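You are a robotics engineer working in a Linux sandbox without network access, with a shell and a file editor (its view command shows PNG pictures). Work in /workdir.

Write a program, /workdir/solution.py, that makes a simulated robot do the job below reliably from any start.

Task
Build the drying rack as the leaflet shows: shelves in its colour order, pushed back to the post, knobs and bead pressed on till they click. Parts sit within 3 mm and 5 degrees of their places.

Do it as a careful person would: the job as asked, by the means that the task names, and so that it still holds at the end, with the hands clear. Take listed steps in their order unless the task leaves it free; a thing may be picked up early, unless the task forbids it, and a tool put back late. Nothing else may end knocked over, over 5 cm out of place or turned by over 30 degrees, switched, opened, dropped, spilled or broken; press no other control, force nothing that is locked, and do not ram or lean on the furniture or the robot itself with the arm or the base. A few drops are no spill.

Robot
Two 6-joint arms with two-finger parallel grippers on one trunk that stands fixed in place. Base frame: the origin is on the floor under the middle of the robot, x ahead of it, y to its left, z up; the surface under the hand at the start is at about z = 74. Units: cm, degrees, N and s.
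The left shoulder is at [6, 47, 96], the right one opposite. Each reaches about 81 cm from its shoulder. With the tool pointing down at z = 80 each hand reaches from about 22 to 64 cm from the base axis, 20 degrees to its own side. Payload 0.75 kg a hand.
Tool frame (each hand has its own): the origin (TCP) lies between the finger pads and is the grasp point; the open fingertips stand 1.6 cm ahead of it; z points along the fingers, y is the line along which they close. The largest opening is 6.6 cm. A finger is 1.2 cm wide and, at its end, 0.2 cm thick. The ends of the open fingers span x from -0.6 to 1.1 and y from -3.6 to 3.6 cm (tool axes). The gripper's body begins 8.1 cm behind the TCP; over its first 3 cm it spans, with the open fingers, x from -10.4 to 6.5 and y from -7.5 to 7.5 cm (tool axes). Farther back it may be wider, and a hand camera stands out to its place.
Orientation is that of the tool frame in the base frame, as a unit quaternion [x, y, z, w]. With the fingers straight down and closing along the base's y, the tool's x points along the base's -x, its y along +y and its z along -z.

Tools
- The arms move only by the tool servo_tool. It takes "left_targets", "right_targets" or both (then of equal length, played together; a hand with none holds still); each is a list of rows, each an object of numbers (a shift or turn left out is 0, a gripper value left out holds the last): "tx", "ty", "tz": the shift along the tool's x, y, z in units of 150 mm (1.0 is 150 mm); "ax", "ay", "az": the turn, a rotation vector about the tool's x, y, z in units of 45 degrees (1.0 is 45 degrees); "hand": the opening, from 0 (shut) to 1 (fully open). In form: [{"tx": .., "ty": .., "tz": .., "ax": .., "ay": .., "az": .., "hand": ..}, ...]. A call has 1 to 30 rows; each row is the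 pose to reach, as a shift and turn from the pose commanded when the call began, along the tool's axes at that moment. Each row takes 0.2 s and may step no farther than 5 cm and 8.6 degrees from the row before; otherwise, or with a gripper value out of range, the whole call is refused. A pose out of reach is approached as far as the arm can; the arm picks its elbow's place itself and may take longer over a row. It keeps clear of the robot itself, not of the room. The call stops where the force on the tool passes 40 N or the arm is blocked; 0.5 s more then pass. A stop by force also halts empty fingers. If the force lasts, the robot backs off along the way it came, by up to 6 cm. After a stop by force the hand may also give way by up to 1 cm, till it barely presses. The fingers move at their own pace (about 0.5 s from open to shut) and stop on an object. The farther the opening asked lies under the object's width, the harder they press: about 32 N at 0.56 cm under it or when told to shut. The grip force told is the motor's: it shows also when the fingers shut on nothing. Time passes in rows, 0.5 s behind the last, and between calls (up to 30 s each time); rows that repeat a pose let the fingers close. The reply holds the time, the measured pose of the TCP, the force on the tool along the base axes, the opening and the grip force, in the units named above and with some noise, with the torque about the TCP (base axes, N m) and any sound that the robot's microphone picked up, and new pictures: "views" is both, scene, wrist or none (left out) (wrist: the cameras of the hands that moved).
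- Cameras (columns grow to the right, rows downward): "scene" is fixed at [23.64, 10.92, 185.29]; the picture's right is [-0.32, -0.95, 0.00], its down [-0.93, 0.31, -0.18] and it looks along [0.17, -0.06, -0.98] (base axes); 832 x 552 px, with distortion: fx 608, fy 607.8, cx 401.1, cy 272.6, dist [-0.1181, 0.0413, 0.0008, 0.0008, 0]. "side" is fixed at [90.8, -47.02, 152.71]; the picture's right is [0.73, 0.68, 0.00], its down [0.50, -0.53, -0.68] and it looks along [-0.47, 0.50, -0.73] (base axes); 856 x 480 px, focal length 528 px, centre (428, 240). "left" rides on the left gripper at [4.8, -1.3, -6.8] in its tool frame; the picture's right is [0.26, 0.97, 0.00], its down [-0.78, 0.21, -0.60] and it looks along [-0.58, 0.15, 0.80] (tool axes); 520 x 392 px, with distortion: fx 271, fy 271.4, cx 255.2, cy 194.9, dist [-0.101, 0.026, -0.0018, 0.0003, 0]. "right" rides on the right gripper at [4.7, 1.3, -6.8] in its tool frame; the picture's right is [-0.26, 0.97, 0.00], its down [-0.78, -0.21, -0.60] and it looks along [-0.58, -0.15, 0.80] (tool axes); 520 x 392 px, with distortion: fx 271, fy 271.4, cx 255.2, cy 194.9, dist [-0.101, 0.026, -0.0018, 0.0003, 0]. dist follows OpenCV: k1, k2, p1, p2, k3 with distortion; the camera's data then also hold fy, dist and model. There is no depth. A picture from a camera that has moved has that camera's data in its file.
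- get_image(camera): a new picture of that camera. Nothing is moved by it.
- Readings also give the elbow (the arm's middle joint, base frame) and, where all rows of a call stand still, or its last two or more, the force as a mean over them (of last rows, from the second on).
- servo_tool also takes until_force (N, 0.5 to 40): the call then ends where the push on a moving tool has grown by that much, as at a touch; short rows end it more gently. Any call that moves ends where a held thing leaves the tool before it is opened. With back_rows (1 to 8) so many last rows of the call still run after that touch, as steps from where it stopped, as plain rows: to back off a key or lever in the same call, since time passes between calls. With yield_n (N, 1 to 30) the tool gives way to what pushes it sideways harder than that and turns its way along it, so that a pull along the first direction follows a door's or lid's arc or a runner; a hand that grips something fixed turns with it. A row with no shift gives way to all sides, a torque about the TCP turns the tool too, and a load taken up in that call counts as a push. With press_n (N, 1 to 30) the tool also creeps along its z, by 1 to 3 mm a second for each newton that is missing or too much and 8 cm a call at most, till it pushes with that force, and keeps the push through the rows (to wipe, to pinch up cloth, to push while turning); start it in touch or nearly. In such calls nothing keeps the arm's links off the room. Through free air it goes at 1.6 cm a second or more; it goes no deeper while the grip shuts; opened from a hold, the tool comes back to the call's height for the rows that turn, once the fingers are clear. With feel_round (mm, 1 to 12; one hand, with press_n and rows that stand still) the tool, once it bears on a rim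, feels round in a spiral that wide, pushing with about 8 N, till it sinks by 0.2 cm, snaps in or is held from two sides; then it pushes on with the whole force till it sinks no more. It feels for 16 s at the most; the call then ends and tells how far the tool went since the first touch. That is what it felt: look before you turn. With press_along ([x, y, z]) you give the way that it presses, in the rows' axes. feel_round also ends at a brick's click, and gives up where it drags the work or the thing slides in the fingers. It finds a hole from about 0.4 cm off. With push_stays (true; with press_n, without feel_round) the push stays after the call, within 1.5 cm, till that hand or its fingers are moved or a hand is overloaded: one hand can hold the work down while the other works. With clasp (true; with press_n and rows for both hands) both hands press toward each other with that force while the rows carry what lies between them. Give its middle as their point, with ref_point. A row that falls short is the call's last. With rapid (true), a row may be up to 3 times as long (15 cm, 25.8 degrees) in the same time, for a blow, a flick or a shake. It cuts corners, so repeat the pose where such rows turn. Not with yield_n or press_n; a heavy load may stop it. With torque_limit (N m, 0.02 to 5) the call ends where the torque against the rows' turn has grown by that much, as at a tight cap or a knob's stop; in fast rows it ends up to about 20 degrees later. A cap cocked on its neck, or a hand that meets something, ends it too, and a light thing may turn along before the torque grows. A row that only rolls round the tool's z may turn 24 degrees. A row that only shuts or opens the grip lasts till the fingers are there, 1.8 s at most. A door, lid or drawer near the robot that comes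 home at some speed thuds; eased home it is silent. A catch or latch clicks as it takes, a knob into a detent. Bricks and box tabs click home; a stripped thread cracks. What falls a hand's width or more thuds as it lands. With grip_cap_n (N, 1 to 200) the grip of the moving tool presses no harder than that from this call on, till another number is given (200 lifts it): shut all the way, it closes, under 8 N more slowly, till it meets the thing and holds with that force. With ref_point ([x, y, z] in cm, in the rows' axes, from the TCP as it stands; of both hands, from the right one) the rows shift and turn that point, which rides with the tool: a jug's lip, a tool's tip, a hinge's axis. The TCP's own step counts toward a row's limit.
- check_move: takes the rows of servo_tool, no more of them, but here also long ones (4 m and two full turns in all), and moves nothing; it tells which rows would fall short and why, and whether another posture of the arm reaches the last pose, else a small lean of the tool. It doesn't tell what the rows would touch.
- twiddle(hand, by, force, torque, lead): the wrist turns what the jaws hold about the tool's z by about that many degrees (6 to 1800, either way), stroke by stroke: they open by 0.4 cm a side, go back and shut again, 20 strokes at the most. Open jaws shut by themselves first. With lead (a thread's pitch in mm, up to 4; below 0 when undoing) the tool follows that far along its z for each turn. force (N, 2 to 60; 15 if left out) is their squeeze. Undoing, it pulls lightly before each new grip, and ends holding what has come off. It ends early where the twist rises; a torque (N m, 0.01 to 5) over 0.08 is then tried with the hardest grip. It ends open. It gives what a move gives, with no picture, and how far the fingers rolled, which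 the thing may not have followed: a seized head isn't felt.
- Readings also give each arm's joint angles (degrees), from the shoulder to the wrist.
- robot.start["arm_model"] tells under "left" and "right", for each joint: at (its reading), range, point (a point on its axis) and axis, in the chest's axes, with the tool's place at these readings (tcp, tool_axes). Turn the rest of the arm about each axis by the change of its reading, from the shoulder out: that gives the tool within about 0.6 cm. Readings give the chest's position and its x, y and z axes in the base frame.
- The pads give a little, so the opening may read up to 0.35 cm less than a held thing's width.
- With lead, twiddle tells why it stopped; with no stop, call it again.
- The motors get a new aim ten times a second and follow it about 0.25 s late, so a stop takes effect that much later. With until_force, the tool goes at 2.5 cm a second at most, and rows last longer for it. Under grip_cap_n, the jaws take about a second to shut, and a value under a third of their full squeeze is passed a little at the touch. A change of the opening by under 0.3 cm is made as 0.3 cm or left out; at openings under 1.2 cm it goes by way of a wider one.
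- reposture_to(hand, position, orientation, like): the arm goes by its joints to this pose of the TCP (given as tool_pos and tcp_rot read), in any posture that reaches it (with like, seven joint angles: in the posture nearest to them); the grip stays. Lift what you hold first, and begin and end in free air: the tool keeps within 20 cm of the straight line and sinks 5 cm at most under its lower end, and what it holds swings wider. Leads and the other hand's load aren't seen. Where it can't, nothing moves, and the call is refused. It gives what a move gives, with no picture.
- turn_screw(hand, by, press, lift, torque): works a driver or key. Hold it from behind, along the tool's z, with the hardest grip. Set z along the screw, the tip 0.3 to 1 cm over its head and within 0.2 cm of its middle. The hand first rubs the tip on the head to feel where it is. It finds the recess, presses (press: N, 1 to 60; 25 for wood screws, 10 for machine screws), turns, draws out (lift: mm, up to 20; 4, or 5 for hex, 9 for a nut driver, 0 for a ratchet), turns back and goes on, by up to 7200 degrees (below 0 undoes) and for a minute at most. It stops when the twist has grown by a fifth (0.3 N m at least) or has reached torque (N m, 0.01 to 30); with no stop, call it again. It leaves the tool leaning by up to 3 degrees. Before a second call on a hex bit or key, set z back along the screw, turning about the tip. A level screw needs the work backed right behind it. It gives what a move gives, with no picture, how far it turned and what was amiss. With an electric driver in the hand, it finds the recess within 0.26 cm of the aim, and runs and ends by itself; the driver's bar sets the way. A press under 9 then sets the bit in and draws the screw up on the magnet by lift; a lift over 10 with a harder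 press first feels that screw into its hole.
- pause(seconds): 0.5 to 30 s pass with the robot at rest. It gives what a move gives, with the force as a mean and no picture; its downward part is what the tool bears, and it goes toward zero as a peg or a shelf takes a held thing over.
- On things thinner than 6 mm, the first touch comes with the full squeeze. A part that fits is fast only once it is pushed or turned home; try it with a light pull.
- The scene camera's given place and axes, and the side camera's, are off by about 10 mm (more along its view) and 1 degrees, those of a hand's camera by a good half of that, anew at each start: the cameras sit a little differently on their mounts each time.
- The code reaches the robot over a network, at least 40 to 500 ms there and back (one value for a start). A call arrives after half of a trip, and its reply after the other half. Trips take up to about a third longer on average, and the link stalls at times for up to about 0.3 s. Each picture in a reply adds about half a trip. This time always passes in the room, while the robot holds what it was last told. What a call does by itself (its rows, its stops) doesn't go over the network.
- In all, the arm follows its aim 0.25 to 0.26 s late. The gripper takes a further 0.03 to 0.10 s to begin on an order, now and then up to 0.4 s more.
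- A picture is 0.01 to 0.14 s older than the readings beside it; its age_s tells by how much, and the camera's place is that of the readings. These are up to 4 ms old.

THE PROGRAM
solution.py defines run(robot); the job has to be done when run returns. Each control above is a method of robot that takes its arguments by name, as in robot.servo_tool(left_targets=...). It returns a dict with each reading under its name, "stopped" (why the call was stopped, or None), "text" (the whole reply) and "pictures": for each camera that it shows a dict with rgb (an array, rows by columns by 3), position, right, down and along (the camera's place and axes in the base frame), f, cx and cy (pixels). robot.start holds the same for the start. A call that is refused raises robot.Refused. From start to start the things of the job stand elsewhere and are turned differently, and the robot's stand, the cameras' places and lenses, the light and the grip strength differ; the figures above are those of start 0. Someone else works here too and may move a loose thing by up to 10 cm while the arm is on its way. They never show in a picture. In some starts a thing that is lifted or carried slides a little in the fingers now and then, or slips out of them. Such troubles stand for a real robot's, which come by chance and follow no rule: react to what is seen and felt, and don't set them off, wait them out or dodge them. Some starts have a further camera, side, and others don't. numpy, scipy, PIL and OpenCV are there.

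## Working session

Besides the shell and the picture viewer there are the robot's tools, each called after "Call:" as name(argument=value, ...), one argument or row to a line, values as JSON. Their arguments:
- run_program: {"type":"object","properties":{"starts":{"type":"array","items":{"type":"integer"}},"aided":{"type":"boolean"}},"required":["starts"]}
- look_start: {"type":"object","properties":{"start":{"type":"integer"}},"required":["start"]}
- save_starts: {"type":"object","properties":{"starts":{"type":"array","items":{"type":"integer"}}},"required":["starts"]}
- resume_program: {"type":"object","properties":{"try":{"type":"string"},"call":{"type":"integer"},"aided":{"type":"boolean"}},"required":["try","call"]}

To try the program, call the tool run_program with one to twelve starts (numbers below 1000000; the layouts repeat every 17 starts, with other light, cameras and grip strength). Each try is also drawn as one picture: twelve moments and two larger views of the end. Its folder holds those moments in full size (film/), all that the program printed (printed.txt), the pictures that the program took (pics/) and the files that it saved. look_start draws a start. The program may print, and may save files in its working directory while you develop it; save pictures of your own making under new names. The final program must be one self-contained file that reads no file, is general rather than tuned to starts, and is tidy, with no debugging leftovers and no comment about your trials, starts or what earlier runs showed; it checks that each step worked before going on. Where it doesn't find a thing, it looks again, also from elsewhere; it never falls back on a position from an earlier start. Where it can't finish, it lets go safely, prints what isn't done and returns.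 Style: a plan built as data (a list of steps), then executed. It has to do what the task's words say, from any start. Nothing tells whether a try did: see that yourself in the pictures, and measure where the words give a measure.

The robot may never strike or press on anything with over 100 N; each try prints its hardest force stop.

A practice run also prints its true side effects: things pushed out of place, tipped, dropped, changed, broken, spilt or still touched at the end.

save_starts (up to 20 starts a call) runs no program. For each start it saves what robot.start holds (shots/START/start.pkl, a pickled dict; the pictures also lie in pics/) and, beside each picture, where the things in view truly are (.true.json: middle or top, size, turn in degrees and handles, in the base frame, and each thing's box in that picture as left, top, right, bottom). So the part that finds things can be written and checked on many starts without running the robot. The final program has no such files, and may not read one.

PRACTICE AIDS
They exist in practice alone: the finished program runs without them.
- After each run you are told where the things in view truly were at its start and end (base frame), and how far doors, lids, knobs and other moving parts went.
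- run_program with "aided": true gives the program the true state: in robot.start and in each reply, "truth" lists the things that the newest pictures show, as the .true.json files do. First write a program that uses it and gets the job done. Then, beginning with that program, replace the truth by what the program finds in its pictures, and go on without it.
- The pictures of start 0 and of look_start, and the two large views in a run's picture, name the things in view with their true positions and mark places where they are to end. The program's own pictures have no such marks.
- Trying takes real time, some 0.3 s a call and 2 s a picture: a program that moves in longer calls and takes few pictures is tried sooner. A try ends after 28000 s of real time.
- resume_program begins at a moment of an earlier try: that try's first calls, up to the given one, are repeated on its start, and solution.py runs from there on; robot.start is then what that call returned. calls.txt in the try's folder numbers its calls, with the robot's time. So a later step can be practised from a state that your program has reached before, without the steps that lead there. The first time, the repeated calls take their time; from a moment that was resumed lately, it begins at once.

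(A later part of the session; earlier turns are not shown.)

```bash
cd /workdir; wc -l src/*.py dev/*.py; cat src/_head.py src/a_geom.py src/b_shape.py src/c_hand.py
```

```text
     8 src/_head.py
   183 src/a_geom.py
   186 src/b_shape.py
    61 src/c_hand.py
   241 src/d_view.py
   150 src/e_parts.py
   138 src/f_belief.py
   123 src/g_space.py
   191 src/h_arms.py
    88 src/i_eyes.py
   231 src/k_hands.py
   282 src/m_rack.py
     8 dev/_b.py
    41 dev/ba.py
    53 dev/ba2.py
    29 dev/ba3.py
    46 dev/cad.py
    89 dev/devrun.py
    37 dev/fake.py
    71 dev/fing.py
     6 dev/lib.py
    14 dev/mont.py
    16 dev/t1.py
    29 dev/t10.py
    20 dev/t11.py
    13 dev/t12.py
     8 dev/t13.py
     8 dev/t13b.py
    20 dev/t14.py
    19 dev/t15.py
    19 dev/t16.py
    17 dev/t17.py
     9 dev/t18.py
    16 dev/t19.py
    12 dev/t2.py
     9 dev/t20.py
    13 dev/t21.py
    14 dev/t3.py
    18 dev/t4.py
    20 dev/t5.py
    10 dev/t6.py
    26 dev/t7.py
    11 dev/t8.py
    37 dev/t9.py
    58 dev/x2.py
    11 dev/x3.py
    32 dev/x4.py
    14 dev/x5.py
    34 dev/x6.py
    39 dev/xbot.py
  2828 total
import math
from dataclasses import dataclass

import cv2
import numpy as np
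from scipy.sparse.csgraph import dijkstra
from scipy.spatial import ConvexHull
from scipy.spatial.transform import Rotation
# ---------------------------------------------------------------- geometry
# Lengths are in cm, angles in radians; a pose is a 4 x 4 matrix.

EX, EY, EZ = np.eye(3)
DEG = np.pi / 180


def unit(v):
    v = np.asarray(v, float)
    return v / np.linalg.norm(v, axis=-1, keepdims=True)


def norm(v):
    return float(np.linalg.norm(v))


def wrap(a):
    return (a + np.pi) % (2 * np.pi) - np.pi


def skew(v):
    return np.array([[0, -v[2], v[1]], [v[2], 0, -v[0]], [-v[1], v[0], 0.0]])


def rot(w):
    """Rotation matrix of a rotation vector."""
    return cv2.Rodrigues(np.asarray(w, float))[0]


def rotvec(R):
    return Rotation.from_matrix(R).as_rotvec()


def pose(p=(0, 0, 0), R=None):
    T = np.eye(4)
    T[:3, 3] = p
    if R is not None:
        T[:3, :3] = R
    return T


def shift(x=0.0, y=0.0, z=0.0):
    return pose((x, y, z))


def turn(axis, angle):
    return pose(R=rot(np.asarray(axis, float) * angle))


def inv(T):
    return pose(-T[:3, :3].T @ T[:3, 3], T[:3, :3].T)


def apply(T, points):
    return np.asarray(points, float) @ T[:3, :3].T + T[:3, 3]


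def moved(T, d):
    """The pose shifted along the axes of the frame that it is given in."""
    return pose(T[:3, 3] + np.asarray(d, float), T[:3, :3])


def frame(p, z, y):
    """The pose at p whose z axis is z and whose y axis is nearest to y."""
    z = unit(z)
    y = unit(np.asarray(y, float) - z * np.dot(y, z))
    return pose(p, np.c_[np.cross(y, z), y, z])


def flat(x, y, z, yaw):
    return pose((x, y, z), rot(EZ * yaw))


def yaw_of(T):
    return float(np.arctan2(T[1, 0], T[0, 0]))


def heading(angle):
    return np.array([np.cos(angle), np.sin(angle), 0.0])


def gap(A, B):
    """Distance and angle between two poses."""
    return norm(A[:3, 3] - B[:3, 3]), norm(rotvec(A[:3, :3].T @ B[:3, :3]))


def blend(A, B, t):
    """The pose a share t of the way from A to B."""
    R = A[:3, :3] @ rot(rotvec(A[:3, :3].T @ B[:3, :3]) * t)
    return pose(A[:3, 3] + (B[:3, 3] - A[:3, 3]) * t, R)


def nudge(T, d):
    """The pose shifted by d[:3] and turned about its own origin by d[3:]."""
    return pose(T[:3, 3] + d[:3], rot(d[3:]) @ T[:3, :3])


def offset(A, B):
    """The six numbers that nudge A to B."""
    return np.r_[B[:3, 3] - A[:3, 3], rotvec(B[:3, :3] @ A[:3, :3].T)]


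# -------------------------------------------------------------- kinematics

SIDE = {"left": 1, "right": -1}
OTHER = {"left": "right", "right": "left"}
UPPER_ARM = np.array([6.0, 0.0, 30.0])
FOREARM = 30.0
HAND_LENGTH = 19.97
JOINT_LOW = np.array([-175, -104, 2, -175, -105, -175]) * DEG
JOINT_HIGH = np.array([175, 70, 178, 175, 126, 175]) * DEG


def shoulder(hand):
    return np.array([6.0, 47.0 * SIDE[hand], 96.0])


def about_y(a):
    c, s = math.cos(a), math.sin(a)
    return np.array([[c, 0, s], [0, 1, 0], [-s, 0, c]])


def about_z(a):
    c, s = math.cos(a), math.sin(a)
    return np.array([[c, -s, 0], [s, c, 0], [0, 0, 1]])


def chain(hand, q):
    """Tool pose, and a point on and the direction of each joint's axis."""
    p0 = shoulder(hand)
    R0 = about_z(q[0])
    R1 = R0 @ about_y(q[1])
    elbow = p0 + R1 @ UPPER_ARM
    R2 = R1 @ about_y(q[2])
    wrist = elbow + R2[:, 2] * FOREARM
    R3 = R2 @ about_z(q[3])
    R5 = R3 @ about_y(q[4]) @ about_z(q[5])
    points = np.array([p0, p0, elbow, wrist, wrist, wrist])
    axes = np.array([EZ, R0[:, 1], R0[:, 1], R2[:, 2], R3[:, 1], R5[:, 2]])
    return pose(wrist + R5[:, 2] * HAND_LENGTH, R5), points, axes


def forward(hand, q):
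    return chain(hand, q)[0]


def jacobian(hand, q):
    """Shift and turn of the tool for each joint's turn."""
    T, points, axes = chain(hand, q)
    return np.r_[np.cross(axes, T[:3, 3] - points).T, axes.T]


def inverse(hand, T, near=None):
    """Joint angles for a tool pose with the elbow up, or None if out of reach."""
    w = T[:3, 3] - T[:3, 2] * HAND_LENGTH - shoulder(hand)
    upper, bend = math.hypot(UPPER_ARM[0], UPPER_ARM[2]), math.atan2(UPPER_ARM[0], UPPER_ARM[2])
    out = math.hypot(w[0], w[1])
    c = (out * out + w[2] * w[2] - upper * upper - FOREARM ** 2) / (2 * upper * FOREARM)
    if abs(c) > 1:
        return None
    knee = math.acos(c)
    lift = math.atan2(out, w[2]) - math.atan2(FOREARM * math.sin(knee), upper + FOREARM * c)
    q = np.array([math.atan2(w[1], w[0]), lift - bend, knee + bend, 0, 0, 0])
    W = (about_z(q[0]) @ about_y(q[1] + q[2])).T @ T[:3, :3]
    q[3] = math.atan2(W[1, 2], W[0, 2])
    q[4] = math.acos(min(1.0, max(-1.0, W[2, 2])))
    q[5] = math.atan2(W[2, 1], -W[2, 0])
    if near is not None:
        if abs(wrap(q[3] - near[3])) > np.pi / 2 and near[4] < 0.5:
            q[3:] = q[3] + np.pi, -q[4], q[5] + np.pi
        q[[3, 5]] = near[[3, 5]] + wrap(q[[3, 5]] - near[[3, 5]])
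    return q


def joints_of(reply, hand):
    """The joint readings, with the same sense of turning for both arms."""
    a = np.array(reply[hand + "_joint angles"]) * DEG
    s = -SIDE[hand]
    return np.array([s * a[0], a[1], a[3], s * a[4], a[5], s * a[6]])


def tool_of(reply, hand):
    return pose(reply[hand + "_tool_pos"], Rotation.from_quat(reply[hand + "_tcp_rot"]).as_matrix())
# ------------------------------------------------------------------ shapes

EDGE_STEP = 0.12


class Solid:
    """A convex body, given by its corners."""

    def __init__(self, corners, smooth=False):
        self.corners = np.asarray(corners, float)
        hull = ConvexHull(self.corners)
        planes = hull.equations[np.unique(hull.equations.round(4), axis=0, return_index=True)[1]]
        self.normals, self.offsets = planes[:, :3], planes[:, 3]
        self.centre = self.corners.mean(0)
        self.radius = np.linalg.norm(self.corners - self.centre, axis=1).max()
        self.smooth = smooth

    def depth(self, points):
        """How far points lie outside the nearest face plane; below 0 inside."""
        return (points @ self.normals.T + self.offsets).max(-1)

    def lines(self):
        """The pairs of corners that bound its sharp edges."""
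        on = np.abs(self.corners @ self.normals.T + self.offsets) < 2e-3
        count = len(self.corners)
        for i in range(count if not self.smooth else 0):
            for j in range(i):
                shared = self.normals[on[i] & on[j]]
                if len(shared) > 1 and (shared @ shared.T).min() < 0.9:
                    yield self.corners[i], self.corners[j]

    def blocks(self, eye, points, margin):
        """Which of the sight lines from the eye to the points pass through it."""
        at_eye = self.normals @ eye + self.offsets - margin
        rate = (points - eye) @ self.normals.T
        rate = np.where(np.abs(rate) < 1e-9, 1e-9, rate)
        t = -at_eye / rate
        enter = np.where(rate < 0, t, 0).max(1)
        leave = np.where(rate > 0, t, 1).min(1)
        return np.maximum(enter, 0) < np.minimum(leave, 1)


def box(x0, x1, y0, y1, z0, z1):
    return Solid([(x, y, z) for x in (x0, x1) for y in (y0, y1) for z in (z0, z1)])


def drum(radius, z0, z1, x=0.0, y=0.0):
    """A cylinder along z."""
    a = np.arange(12) * np.pi / 6
    solid = Solid([(x + radius * np.cos(t), y + radius * np.sin(t), z) for t in a for z in (z0, z1)], True)
    solid.drum = (radius, z0, z1, x, y)
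    return solid


class Shape:
    """A rigid thing: its convex bodies, and points along the edges that pictures show."""

    def __init__(self, solids, rims=(), lines=(), blank=(), bevel=0.0):
        self.solids = list(solids) + list(blank)
        points, tangents = [], []
        for a, b in [line for s in solids for line in s.lines()]:
            p, t = self.spread(a, b)
            keep = self.is_edge(p, t[0])
            points.append(p[keep])
            tangents.append(t[keep])
        for a, b in lines:
            p, t = self.spread(np.array(a, float), np.array(b, float))
            points.append(p)
            tangents.append(t)
        self.drums = [s.drum for s in solids if s.smooth]
        ends = [((x, y, z + way * bevel * 0.3), EZ, r - bevel * 0.3)
                for r, z0, z1, x, y in self.drums for z, way in ((z0, 1), (z1, -1))]
        for centre, axis, radius in list(rims) + ends:
            u = unit(np.cross(axis, EY))
            v = np.cross(axis, u)
            a = np.linspace(0, 2 * np.pi, int(2 * np.pi * radius / EDGE_STEP * 1.5 + 0.37), endpoint=False)[:, None]
            points.append(np.add(centre, radius * (np.cos(a) * u + np.sin(a) * v)))
            tangents.append(np.cos(a) * v - np.sin(a) * u)
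        self.points, self.tangents = np.concatenate(points), np.concatenate(tangents)
        self.corners = np.concatenate([s.corners for s in self.solids])
        self.centre = (self.corners.min(0) + self.corners.max(0)) / 2
        self.radius = np.linalg.norm(self.corners - self.centre, axis=1).max()
        self.slack = 0.025 + bevel * 0.5

    @staticmethod
    def spread(a, b):
        n = max(1, int(norm(b - a) / EDGE_STEP + 0.37))
        return a + (b - a) * ((np.arange(n) + 0.5) / n)[:, None], np.tile(unit(b - a), (n, 1))

    def is_edge(self, points, tangent):
        """False where a line lies inside the thing or within one of its faces."""
        u = unit(np.cross(tangent, [0.31, 0.53, 0.79]))
        a = (np.arange(16) * np.pi / 8)[:, None]
        ring = points[:, None] + 0.03 * (np.cos(a) * u + np.sin(a) * np.cross(tangent, u))
        inside = (self.depth(ring) < 3e-3).sum(1)
        return (inside < 8) | ((inside > 10) & (inside < 16))

    def depth(self, points):
        return np.min([s.depth(points) for s in self.solids], axis=0)

    def outline(self, eye):
        """Edge points and their tangents, with the flanks of cylinders as the eye sees them."""
        points, tangents = [self.points], [self.tangents]
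        for r, z0, z1, x, y in self.drums:
            d = eye[:2] - (x, y)
            if norm(d) > r * 1.05:
                for way in (-1, 1):
                    a = math.atan2(d[1], d[0]) + way * math.acos(r / norm(d))
                    foot = np.array([x, y, 0]) + r * heading(a)
                    p, t = self.spread(foot + EZ * z0, foot + EZ * z1)
                    points.append(p)
                    tangents.append(t)
        return np.concatenate(points), np.concatenate(tangents)

    def hides(self, eye, points, margin):
        """Which points it hides from the eye, all in its own frame."""
        hidden = np.zeros(len(points), bool)
        way = points - eye
        length = np.linalg.norm(way, axis=1)
        for s in self.solids:
            along = np.clip(way @ (s.centre - eye) / length, 0, length)
            near = np.linalg.norm(eye + way * (along / length)[:, None] - s.centre, axis=1) < s.radius + margin + 0.1
            near &= ~hidden
            if near.any():
                hidden[near] = s.blocks(eye, points[near], margin)
        return hidden


class Boxes:
    """A set of boxes, each with its own axes and a margin to be kept around it."""

    def __init__(self, centres, axes, halves, margins):
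        self.centres, self.axes, self.halves, self.margins = centres, axes, halves, margins

    @staticmethod
    def of(*spans, margin=0.0):
        """Boxes along the axes, each given as x0, x1, y0, y1, z0, z1."""
        spans = np.array(spans, float).reshape(-1, 3, 2)
        return Boxes(spans.mean(2), np.tile(np.eye(3), (len(spans), 1, 1)),
                     np.abs(spans[..., 1] - spans[..., 0]) / 2, np.full(len(spans), margin))

    @staticmethod
    def join(sets):
        sets = [Boxes.of()] + list(sets)
        return Boxes(*[np.concatenate([getattr(s, key) for s in sets])
                       for key in ("centres", "axes", "halves", "margins")])

    def at(self, poses):
        """The boxes at one pose, or at each of several poses."""
        poses = np.reshape(poses, (-1, 4, 4))
        centres = self.centres @ poses[:, :3, :3].transpose(0, 2, 1) + poses[:, None, :3, 3]
        axes = poses[:, None, :3, :3] @ self.axes
        return Boxes(centres.reshape(-1, 3), axes.reshape(-1, 3, 3),
                     np.tile(self.halves, (len(poses), 1)), np.tile(self.margins, len(poses)))

    def room(self, others, enough=3.0):
        """For each box, how far it is clear of the others beyond the margins, up to enough."""
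        result = np.full(len(self.centres), enough)
        if not len(others.centres) or not len(result):
            return result
        local = (self.centres[None] - others.centres[:, None]) @ others.axes
        far = np.linalg.norm(np.maximum(np.abs(local) - others.halves[:, None], 0), axis=2)
        reach = np.linalg.norm(self.halves, axis=1) + self.margins + enough
        j, i = np.nonzero(far < reach + others.margins[:, None])
        a, b, t = others.halves[j], self.halves[i], local[j, i]
        R = others.axes[j].transpose(0, 2, 1) @ self.axes[i]
        size = np.abs(R)
        faces = np.maximum((np.abs(t) - a - np.einsum("nij,nj->ni", size, b)).max(1, initial=-99),
                           (np.abs(np.einsum("ni,nij->nj", t, R)) - b
                            - np.einsum("ni,nij->nj", a, size)).max(1, initial=-99))
        p, q = [1, 2, 0], [2, 0, 1]
        edges = (np.abs(t[:, q, None] * R[:, p] - t[:, p, None] * R[:, q])
                 - a[:, p, None] * size[:, q] - a[:, q, None] * size[:, p]
                 - b[:, None, p] * size[:, :, q] - b[:, None, q] * size[:, :, p])
        sine = np.sqrt(np.maximum(1 - R * R, 1e-9))
        edges = np.where(sine > 0.02, edges / sine, -99).max((1, 2), initial=-99)
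        np.minimum.at(result, i, np.maximum(faces, edges) - self.margins[i] - others.margins[j])
        return result

    def hides(self, eye, points, margin=0.0):
        """Which of the points lie behind a box as seen from the eye."""
        start = (eye - self.centres)[:, None] @ self.axes
        way = (points - eye) @ self.axes
        way = np.where(np.abs(way) < 1e-9, 1e-9, way)
        ends = np.array([(side * (self.halves[:, None] + margin) - start) / way for side in (-1, 1)])
        return (np.maximum(ends.min(0).max(2), 0) < np.minimum(ends.max(0).min(2), 1)).any(0)
# ---------------------------------------------------------------- the hand

OPEN = 6.6
TIP = 1.6
CAMERA_MOUNT = {
    "left": pose([4.77, -1.27, -6.85], rot(np.array([-31.0, -23.97, 72.43]) * DEG)),
    "right": pose([4.79, 1.18, -6.88], rot(np.array([-25.55, -33.43, 100.75]) * DEG)),
}


def finger_point(way, back, edge, outer=0):
    """A point of a shut finger, so far back from its tip, on its -x (0) or +x (1) edge."""
    x = (-0.11 - 0.365 * back, 0.87 + 0.198 * back)[edge]
    return x, way * (0.102 * back + outer * (0.2 + 0.336 * back)), TIP - back


def finger_shape(way):
    wedge = Solid([finger_point(way, b, e, o) for b in (0, 8) for e in (0, 1) for o in (0, 1)], True)
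    knuckle = Solid([(x, way * y, z) for x, z in ((1.6, -2.7), (2.3, -3.3), (2.65, -4.2), (2.65, -7), (0, -7))
                     for y in (0.6, 3.0)], True)
    shape = Shape([], lines=[(finger_point(way, 0.15, 0), finger_point(way, 5, 0)),
                             (finger_point(way, 0.15, 1, 1), finger_point(way, 3, 1, 1))]
                  + [(finger_point(way, 0, 0), finger_point(way, 0, 1))] * 2, blank=[wedge, knuckle])
    return shape


FINGERS = {way: finger_shape(way) for way in (-1, 1)}


def finger_screens(mount, opening):
    """The fingers as they stand before a hand's camera."""
    return [(FINGERS[way], inv(mount) @ shift(y=way * opening / 2), 0.12) for way in (-1, 1)]


def finger_boxes(opening):
    spans = []
    for near, far in ((0, 0.4), (0.4, 0.9), (0.9, 1.6), (1.6, 2.6), (2.6, 3.8), (3.8, 5.0), (5.0, 7.0), (7.0, 8.8)):
        low, high = {7.0: (-2.8, 2.8), 8.8: (-2.2, 2.0)}.get(far, [finger_point(1, far, edge)[0] for edge in (0, 1)])
        inner, outer = finger_point(1, near, 0)[1], min(finger_point(1, far, 0, 1)[1], 2.9)
        spans += [(low, high, way * (opening / 2 + inner), way * (opening / 2 + outer), TIP - far, TIP - near)
                  for way in (-1, 1)]
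    return Boxes.of(*spans)


HAND_BODY = Boxes.join([
    Boxes.of((-2.1, 1.6, -7.6, 7.6, -9.7, -7.0), (1.6, 6.5, -2.4, 2.4, -9.0, -6.6), (-4.2, 1.6, -2.6, 2.6, -13.3, -8.0),
             (-7.5, -4.0, -2.2, 2.2, -13.3, -11.2), (-3.8, 3.8, -3.8, 3.8, -22.5, -13.0), margin=0.4),
    Boxes.of((-2.2, 2.2, -2.2, 2.2, -1.2, 1.2), margin=0.4).at(shift(-8.8, 0, -11.2) @ turn(EY, 25 * DEG))])


def link_boxes(hand, postures):
    """The upper arm and the forearm in each of the postures."""
    centres, axes = [], []
    for q in postures:
        _, points, directions = chain(hand, q)
        for a, b in ((points[1], points[2]), (points[2], points[3])):
            along = (b - a) / norm(b - a)
            centres.append((a + b) / 2)
            axes.append(np.array([skew(directions[1]) @ along, directions[1], along]).T)
    halves = np.tile([[4.5, 4.5, 18.5], [3.2, 3.5, 17.5]], (len(postures), 1))
    return Boxes(np.array(centres), np.array(axes), halves, np.full(len(centres), 1.0))
```

```bash
cd /workdir; cat src/d_view.py src/e_parts.py
```

```text
# ---------------------------------------------------------------- pictures


def camera_pose(picture):
    R = np.c_[picture["right"], picture["down"], picture["along"]]
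    u, _, vt = np.linalg.svd(R)
    return pose(picture["position"], u @ vt)


def sample(image, uv):
    """Bilinear samples of an image at an array of pixel positions."""
    shape = uv.shape[:-1]
    uv = uv.reshape(shape[0], -1, 2).astype(np.float32)
    out = cv2.remap(image, uv, None, cv2.INTER_LINEAR, borderMode=cv2.BORDER_REPLICATE)
    return out.reshape(shape + image.shape[2:])


class View:
    """One picture: its lens, and how well lines at given places fit its edges."""

    BINS = 8

    def __init__(self, picture):
        self.rgb = np.asarray(picture["rgb"])
        self.size = np.array(self.rgb.shape[1::-1])
        self.focal = np.array([picture["f"], picture.get("fy", picture["f"])])
        self.middle = np.array([picture["cx"], picture["cy"]]) + PIXEL_ORIGIN
        self.dist = np.array(picture.get("dist", np.zeros(5)), float)
        image = cv2.GaussianBlur(self.rgb.astype(np.float32), (0, 0), 0.7)
        self.image = image
        level = cv2.GaussianBlur(image.mean(2), (0, 0), 2.5)[..., None] + 25
        mix = np.array([[1, 1, 1], [2.4, -2.4, 0], [1.1, 1.1, -2.2]], np.float32) / 3
        colour = image @ mix.T
        self.slope = np.dstack([cv2.Scharr(colour, -1, 1, 0) / 32, cv2.Scharr(colour, -1, 0, 1) / 32])
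        self.level = level[..., 0]
        self.maps = {}

    def project(self, P):
        """Pixels of points in the camera's frame."""
        k1, k2, p1, p2, k3 = self.dist
        z = np.maximum(P[..., 2], 0.05)
        x, y = P[..., 0] / z, P[..., 1] / z
        r2 = np.minimum(x * x + y * y, 4.0)
        k = 1 + r2 * (k1 + r2 * (k2 + r2 * k3))
        return np.stack([x * k + 2 * p1 * x * y + p2 * (r2 + 2 * x * x),
                         y * k + p1 * (r2 + 2 * y * y) + 2 * p2 * x * y], -1) * self.focal + self.middle

    def rays(self, uv):
        """Directions in the camera's frame of pixels, scaled to a depth of 1."""
        uv = np.asarray(uv, float)
        P = np.ones(uv.shape[:-1] + (3,))
        P[..., :2] = (uv - self.middle) / self.focal
        for _ in range(8):
            P[..., :2] += (uv - self.project(P)) / self.focal
        return P

    def shows(self, P, border=3):
        uv = self.project(P)
        return (P[..., 2] > 1) & (uv > border).all(-1) & (uv < self.size - 1 - border).all(-1)

    def lines(self, P, tangents, pivot):
        """Pixels and normals of edge points, and how they move as their body is nudged about a pivot."""
        uv = self.project(P)
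        D = np.stack([self.project(P + e * 1e-3) - uv for e in np.eye(3)], -1) * 1e3
        along = np.einsum("nij,nj->ni", D, tangents)
        normal = np.c_[-along[:, 1], along[:, 0]] / (np.linalg.norm(along, axis=1)[:, None] + 1e-9)
        J = np.concatenate([D, np.cross((P - pivot)[:, None], D)], 2)
        return uv, normal, J, np.linalg.norm(along, axis=1)

    def edge_map(self, blur):
        """For each direction, how near each pixel is to an edge that runs that way."""
        if blur not in self.maps:
            gx, gy = self.slope[..., :3], self.slope[..., 3:]
            xx, xy, yy = [np.einsum("ijk,ijk->ij", a, b) for a, b in ((gx, gx), (gx, gy), (gy, gy))]
            size = cv2.sqrt(xx + yy) / self.level
            size = size * size / (size * size + WEAK_EDGE ** 2 * 2)
            angle = cv2.phase(xx - yy, 2 * xy)
            grow = cv2.getStructuringElement(cv2.MORPH_ELLIPSE, (2 * blur - 1, 2 * blur - 1))
            maps = []
            for k in range(self.BINS):
                m = size * np.maximum(np.cos(angle - np.float32(2 * np.pi * k / self.BINS)), 0) ** 2
                maps.append(cv2.GaussianBlur(cv2.dilate(m, grow), (0, 0), blur * 0.6))
            self.maps[blur] = np.array(maps)
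        return self.maps[blur]

    def crossings(self, uv, normal, reach):
        """The edges met along each normal: their distances and strengths (0 to 1)."""
        steps = np.arange(-reach - 1, reach + 2)
        tangent = np.c_[normal[:, 1], -normal[:, 0]]
        grid = uv[:, None] + steps[None, :, None] * normal[:, None]
        slope = sum(sample(self.slope, grid + k * tangent[:, None]) for k in (-1.2, 0, 1.2)) / 3
        across = np.linalg.norm(slope[..., :3] * normal[:, None, :1] + slope[..., 3:] * normal[:, None, 1:], axis=2)
        along = np.linalg.norm(slope[..., :3] * tangent[:, None, :1] + slope[..., 3:] * tangent[:, None, 1:], axis=2)
        a, b, c = across[:, :-2], across[:, 1:-1], across[:, 2:]
        peak = (b > a) & (b >= c)
        place = steps[1:-1] + np.where(peak, 0.5 * (a - c) / np.minimum(a - 2 * b + c, -1e-6), 0)
        size = np.maximum(b - 1.5 * along[:, 1:-1], 0) / sample(self.level, grid[:, 1:-1])
        strength = np.where(peak, size ** 2 / (size ** 2 + WEAK_EDGE ** 2), 0)
        best = np.argsort(-strength, axis=1)[:, :5]
        return np.take_along_axis(place, best, 1), np.take_along_axis(strength, best, 1)


PIXEL_ORIGIN = 0.0
WEAK_EDGE = 0.016


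def visible_edges(view, shape, T, screens, spacing=4.0, limit=420):
    """The edge points of a shape at pose T (camera frame) that nothing hides, thinned out evenly.

    screens lists (shape, pose in the camera's frame, margin) of what may stand before it.
    """
    eye = inv(T)[:3, 3]
    points, tangents = shape.outline(eye)
    P = apply(T, points)
    index = np.flatnonzero(view.shows(P))
    if len(index):
        pixels = np.linalg.norm(view.project(P[index] + tangents[index] @ T[:3, :3].T * EDGE_STEP)
                                - view.project(P[index]), axis=1)
        run = np.cumsum(pixels)
        spacing = max(spacing, run[-1] / (limit * 2.2))
        index = index[np.diff(np.floor(run / spacing), prepend=-1) > 0]
        index = index[~shape.hides(eye, points[index], -shape.slack)]
    for other, place, margin in screens:
        if len(index):
            back = inv(place)
            index = index[~other.hides(back[:3, 3], apply(back, P[index]), margin)]
    return points[index], tangents[index], index


@dataclass
class Match:
    """A shape fitted to a picture."""
    pose: np.ndarray
    information: np.ndarray
    support: float
    points: np.ndarray
    cost: float


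def refine(view, points, tangents, T, prior, weight, widths):
    """Pull edge points onto the picture's edges; weight is the inverse covariance about the prior pose."""
    for width in widths:
        uv, normal, J, _ = view.lines(apply(T, points), tangents @ T[:3, :3].T, T[:3, 3])
        J = np.einsum("ni,nij->nj", normal, J)
        place, strength = view.crossings(uv, normal, int(2.5 * width + 1.5))
        start, d = offset(prior, T), np.zeros(6)
        noise = (0.3 ** 2 + 0.2 * width ** 2) * max(1.0, len(points) / 25)
        for _ in range(4):
            near = strength * np.exp(-0.5 * ((place - (J @ d)[:, None]) / width) ** 2)
            share = near / (near.sum(1, keepdims=True) + 0.25)
            H = (J * share.sum(1)[:, None]).T @ J / noise
            d = np.linalg.solve(H + weight, J.T @ (share * place).sum(1) / noise - weight @ start)
        T = nudge(T, d)
    d = offset(prior, T)
    return Match(T, H, float(near.max(1).mean()), apply(T, points), float(d @ weight @ d))


def fit_shape(view, shape, prior, cov, screens=(), tries=5):
    """The pose of a shape in the camera's frame that fits the picture best, near a prior pose."""
    points, tangents, _ = visible_edges(view, shape, prior, screens)
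    if len(points) < 12:
        return None
    weight = np.linalg.inv(cov)
    starts = search_poses(view, points, tangents, prior, cov, tries)
    found = [refine(view, points, tangents, T, prior, weight, (2.5, 1.6, 1.0)) for T in starts]
    best = max(found, key=lambda m: m.support - 0.004 * m.cost)
    points, tangents, _ = visible_edges(view, shape, best.pose, screens, 3.0)
    if len(points) < 12:
        return None
    return refine(view, points, tangents, best.pose, prior, weight, (1.2, 0.8, 0.8))


def search_poses(view, points, tangents, prior, cov, keep):
    """A random search, ever narrower, for poses whose edges lie on the picture's."""
    rng = np.random.default_rng(1)
    pick = np.linspace(0, len(points) - 1, min(len(points), 130)).astype(int)
    P, tangents = apply(prior, points[pick]), tangents[pick] @ prior[:3, :3].T
    uv, normal, J, _ = view.lines(P, tangents, prior[:3, 3])
    root = np.linalg.cholesky(cov)
    _, spread, modes = np.linalg.svd(np.einsum("ni,nij->nj", normal, J) @ root / np.sqrt(len(P)), full_matrices=False)
    if spread[0] < 1.2:
        return [prior]
    modes = root @ modes.T
    bins = np.round(np.arctan2(normal[:, 1], normal[:, 0]) / np.pi * view.BINS).astype(int) % view.BINS
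    J = (J @ modes).reshape(-1, 6).astype(np.float32)

    def score(z, blur):
        at = uv + (z.astype(np.float32) @ J.T).reshape(len(z), -1, 2)
        u, v = np.clip(np.round(at), 0, view.size - 1).astype(int).transpose(2, 0, 1)
        return view.edge_map(blur)[bins, v, u].mean(1) - 0.004 * (z * z).sum(1)

    def best_apart(z, value, count, apart):
        chosen = []
        for i in np.argsort(-value)[:400]:
            if len(chosen) < count and all(norm((z[i] - c) * spread) > apart for c in chosen):
                chosen.append(z[i])
        return np.array(chosen)

    count = int(np.clip(60 * np.prod(np.maximum(spread / 2.5, 1)), 300, 9000))
    z = rng.normal(size=(count, 6)) * np.where(spread > 1, 1.3, 0)
    for blur, count, step in ((4, 4 * keep, 2.2), (2, 2 * keep, 1.0)) if spread[0] > 4 else ((2, 2 * keep, 1.0),):
        z = best_apart(z, score(z, blur), count, blur * 0.8)
        for _ in range(3):
            near = z[:, None] + rng.normal(size=(len(z), 30, 6)) * np.minimum(step / spread, 0.6)
            near[:, 0] = z
            z = near[np.arange(len(z)), score(near.reshape(-1, 6), blur).reshape(len(z), -1).argmax(1)]
    return [prior] + [nudge(prior, modes @ c) for c in best_apart(z, score(z, 2), keep, 1.5)]


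def find_mount(hand, shots):
    """Where a hand's camera truly sits, from its fingers in pictures given as (view, opening)."""
    nominal = inv(CAMERA_MOUNT[hand])
    lever = np.eye(6)
    lever[:3, 3:] = -skew(nominal[:3, 3])
    cov = lever @ np.diag([0.5, 0.5, 0.6] + [0.35 * DEG] * 3) ** 2 @ lever.T
    weight = np.linalg.inv(cov)
    sets = []
    for view, opening in shots:
        points = np.concatenate([FINGERS[w].points + EY * w * opening / 2 for w in (-1, 1)])
        tangents = np.concatenate([FINGERS[w].tangents for w in (-1, 1)])
        keep = view.shows(apply(nominal, points), 12)
        sets.append((view, points[keep], tangents[keep]))
    view, points, tangents = sets[0]
    starts = search_poses(view, points, tangents, nominal, cov, 10)
    found = [refine(view, points, tangents, T, nominal, weight, (3, 2, 1.2, 0.8)) for T in starts]

    def worth(m):
        uv, normal, _, _ = view.lines(apply(m.pose, points), tangents @ m.pose[:3, :3].T, m.pose[:3, 3])
        sides = [sample(view.image, (uv + k * normal)[None])[0].max(1) for k in (-3, 3)]
        return m.support - 0.004 * m.cost - np.mean(np.minimum(*sides) > 80)

    best = max(found, key=worth)
    T = best.pose
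    for _ in range(2):
        total, pull = weight.copy(), weight @ offset(T, nominal)
        for view, points, tangents in sets:
            m = refine(view, points, tangents, T, T, weight, (1.5, 0.8, 0.8))
            total += m.information
            pull += (m.information + weight) @ offset(T, m.pose)
        T = nudge(T, np.linalg.solve(total, pull))
    return inv(T), best.support
# ------------------------------------------------------------------ the kit
# The rack's frame is that of its base: x to the right, y to the back, z up from the base's top.

TABLE = 74.0
BOARD = 0.6
BASE = (8.8, 7.6, 2.0)
SLOT_X, SLOT_Y, POST_Y = 6.1, -0.8, 5.63
TENON, PANEL_TOP, EAR_HOLE, EAR_TOP = 1.6, 15.0, 18.2, 19.9
PLATE = 0.43
RAILS = [1.28 + 3.5 * level for level in range(4)]
POST = (0.59, 15.0)
POST_DEPTH = 1.4
ROD_HEAD, ROD_LENGTH, ROD_TIP = 1.7, 14.55, 1.0
SHELF_HALF, SHELF_HIGH, TONGUE_END, PEG_Y, PEG_TOP = 5.75, 0.82, -10.32, -8.84, 1.77
KNOB = (1.03, 0.9)
BEAD = (1.08, 1.0)


@dataclass
class Grip:
    """The tool's pose in a thing's frame, the width between the fingers, and how much it is disliked."""
    tool: np.ndarray
    width: float
    cost: float


@dataclass
class Kind:
    """What is known of a sort of thing; turns are the ways in which it is like itself."""
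    shape: Shape
    boxes: Boxes
    grips: list = ()
    turns: list = (np.eye(4),)
    rests: list = (np.eye(4),)


def grips(point, across, way, width, tilts, cost=0.0, flips=(1, -1)):
    """Pinches whose fingertips reach a point along a way, tilted about the line between them."""
    found = []
    for tilt in tilts:
        tip = np.array(point, float) - np.multiply(way, 0.49 * abs(math.sin(tilt * DEG)))
        for flip in flips:
            tool = frame(tip, rot(np.multiply(across, tilt * DEG)) @ way, np.multiply(across, flip))
            found.append(Grip(tool @ shift(-0.38, 0, -TIP), width, cost + (tilt / 45) ** 2))
    return found


SPINS = [turn(EZ, a * DEG) for a in range(0, 360, 15)]
LYING = turn(EX, 90 * DEG)
UPSIDE_DOWN = turn(EX, np.pi)


def base_kind():
    x, y, high = BASE
    a, b, front, back = SLOT_X - 0.483, SLOT_X + 0.483, SLOT_Y - 3.04, SLOT_Y + 3.04
    spans = [(-x, x, -y, front, -high, 0), (-x, x, back, y, -high, 0), (-a, a, front, back, -high, 0),
             (b, x, front, back, -high, 0), (-x, -b, front, back, -high, 0)]
    shape = Shape([box(*s) for s in spans], rims=[((0, POST_Y, 0), EZ, 0.615)])
    walls = [g for side in (-1, 1)
             for g in grips((side * (b + x) / 2, SLOT_Y, -0.85), EX, -EZ, x - b, range(-45, 46, 15))]
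    return Kind(shape, Boxes.of((-x, x, -y, y, -high, 0)), walls, rests=[shift(z=high)])


def panel_kind(inward):
    """A side panel whose rails lie toward +x (inward 1) or -x."""
    t, face = PLATE, inward * (PLATE + 0.8)
    ear = Solid([(a * (t - c), b * (1.6 - c), z) for a in (-1, 1) for b in (-1, 1)
                 for c, z in ((0, PANEL_TOP), (0, EAR_TOP - 0.2), (0.18, EAR_TOP))])
    rails = [Solid([(x, y, top - down) for x in (inward * t, face)
                    for y, down in ((-5.5, 0.7), (-5.5, 0.3), (-4.85, 0), (5.5, 0), (5.5, 0.7))]) for top in RAILS]
    plate, tenon = (-t, t, -5.5, 5.5, 0, PANEL_TOP), (-t, t, -2.98, 2.98, -TENON, 0)
    foot = Solid([(a * (t - c), b * (2.98 - c), z) for a in (-1, 1) for b in (-1, 1)
                  for c, z in ((0, 0), (0, 0.2 - TENON), (0.18, -TENON))])
    shape = Shape([box(*plate), foot, ear] + rails, rims=[((x, 0, EAR_HOLE), EX, 0.58) for x in (-t, t)])
    boxes = Boxes.of(plate, tenon, (-t, t, -1.6, 1.6, PANEL_TOP, EAR_TOP),
                     *[(inward * t, face, -5.5, 5.5, top - 0.7, top) for top in RAILS])
    return Kind(shape, boxes, grips((0, 0, EAR_HOLE - 1.9), EX, -EZ, 2 * t, range(-50, 51, 10)),
                rests=[shift(z=TENON)])


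def post_kind():
    r, length = POST
    pinches = [g for deep, cost in ((2.4, 0.0), (1.2, 0.5))
               for g in grips((0, 0, length - deep), EX, -EZ, 2 * r, (0, 8, 16, 24, 32, 40, 48), cost)]
    return Kind(Shape([drum(r, 0, length)], bevel=0.1), Boxes.of((-r, r, -r, r, 0, length)), pinches, SPINS)


def yoke_kind():
    a, b, h = SLOT_X - 0.5, SLOT_X + 0.5, PLATE
    spans = [(-8, 8, -2.6, -1.64, -h, h), (-8, 8, 1.64, 2.6, -h, h), (-a, a, -1.64, 1.64, -h, h),
             (b, 8, -1.64, 1.64, -h, h), (-8, -b, -1.64, 1.64, -h, h)]
    pinches = [g for x, cost in ((0, 0.0), (4.0, 0.8))
               for g in grips((x, 0, -h - 0.25), EY, -EZ, 5.2, range(-40, 41, 10), cost)]
    return Kind(Shape([box(*s) for s in spans]), Boxes.of((-8, 8, -2.6, 2.6, -h, h)), pinches,
                [np.eye(4), turn(EZ, np.pi), UPSIDE_DOWN, turn(EY, np.pi)], [shift(z=h)])


def rod_kind():
    """The rod lies along z, with the underside of its head at the origin."""
    shape = Shape([drum(1.055, -ROD_HEAD, 0), drum(0.47, 0, ROD_LENGTH - ROD_TIP),
                   drum(0.376, ROD_LENGTH - ROD_TIP, ROD_LENGTH)], bevel=0.1)
    boxes = Boxes.of((-1, 1, -1, 1, -ROD_HEAD, 0), (-0.47, 0.47, -0.47, 0.47, 0, ROD_LENGTH))
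    return Kind(shape, boxes, grips((0, -0.7, -0.85), EX, -EY, 2.11, (0, -10, -20, -30, -40)), SPINS)


def shelf_kind():
    w, l, h = 5.555, SHELF_HALF, SHELF_HIGH
    inner = l - 0.94
    back = Solid([(a * (w - dx), l - dy, z) for a in (-1, 1) for z in (0, h)
                  for dx, dy in ((0, 0.94), (0, 0.475), (0.41, 0))])
    outline = [(1.69, -l)] + [(0.94 + 0.75 * math.cos(a), TONGUE_END + 0.75 - 0.75 * math.sin(a))
                              for a in np.arange(4) * np.pi / 6]
    solids = [box(-w, w, -l, -inner, 0, h), back, box(-w, 0.97 - w, -inner, inner, 0, h),
              box(w - 0.97, w, -inner, inner, 0, h), drum(0.39, h, PEG_TOP, 0, PEG_Y),
              Solid([(a * x, y, z) for x, y in outline for a in (-1, 1) for z in (0, h)])]
    solids += [box(k * 1.71 - 0.54, k * 1.71 + 0.54, -inner, inner, 0, 0.33) for k in range(-2, 3)]
    boxes = Boxes.of((-w, w, -l, l, 0, h), (-1.69, 1.69, TONGUE_END, -l, 0, h),
                     (-0.39, 0.39, PEG_Y - 0.39, PEG_Y + 0.39, h, PEG_TOP))
    pinches = [g for y, cost in ((-8.8, 0.0), (-7.5, 0.1))
               for g in grips((0, y, 0.12), EX, -EZ, 3.38, (-16, -8, 0, 4, 8, 12, 16, 24, 32), cost)]
    return Kind(Shape(solids), boxes, pinches)


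def knob_kind():
    """The knob stands along z with its hole below."""
    r, h = KNOB
    return Kind(Shape([drum(r, -h, h)], bevel=0.2), Boxes.of((-r, r, -r, r, -h, h)),
                grips((0, 0, 0.35 - h), EX, -EZ, 2 * r, (0, 10, 20, 30, 40, 46)), SPINS,
                [shift(z=h), shift(z=r) @ LYING, shift(z=h) @ UPSIDE_DOWN])


def bead_kind():
    """The bead's hole opens toward -z."""
    r, h = BEAD
    return Kind(Shape([drum(r, -h, h)], rims=[((0, 0, -h), EZ, 0.5)], bevel=0.2), Boxes.of((-r, r, -r, r, -h, h)),
                grips((0, -0.42, 0.1), EX, -EY, 2 * r, (0, 10, 20, 30, 40)), SPINS,
                [shift(z=r) @ LYING, shift(z=h), shift(z=h) @ UPSIDE_DOWN])


def board_kind():
    span = (-15.0, 15.0, -16.5, 16.5, 0, BOARD)
    return Kind(Shape([box(*span)]), Boxes.of(span))


COLOURS = ("blue", "green", "yellow", "red")
SHELF_KIND, KNOB_KIND, BOARD_KIND = shelf_kind(), knob_kind(), board_kind()
KINDS = {"base": base_kind(), "left panel": panel_kind(1), "right panel": panel_kind(-1), "post": post_kind(),
         "yoke": yoke_kind(), "rod": rod_kind(), "bead": bead_kind(),
         "left board": BOARD_KIND, "right board": BOARD_KIND,
         **{c + " shelf": SHELF_KIND for c in COLOURS}, **{c + " knob": KNOB_KIND for c in COLOURS}}
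```

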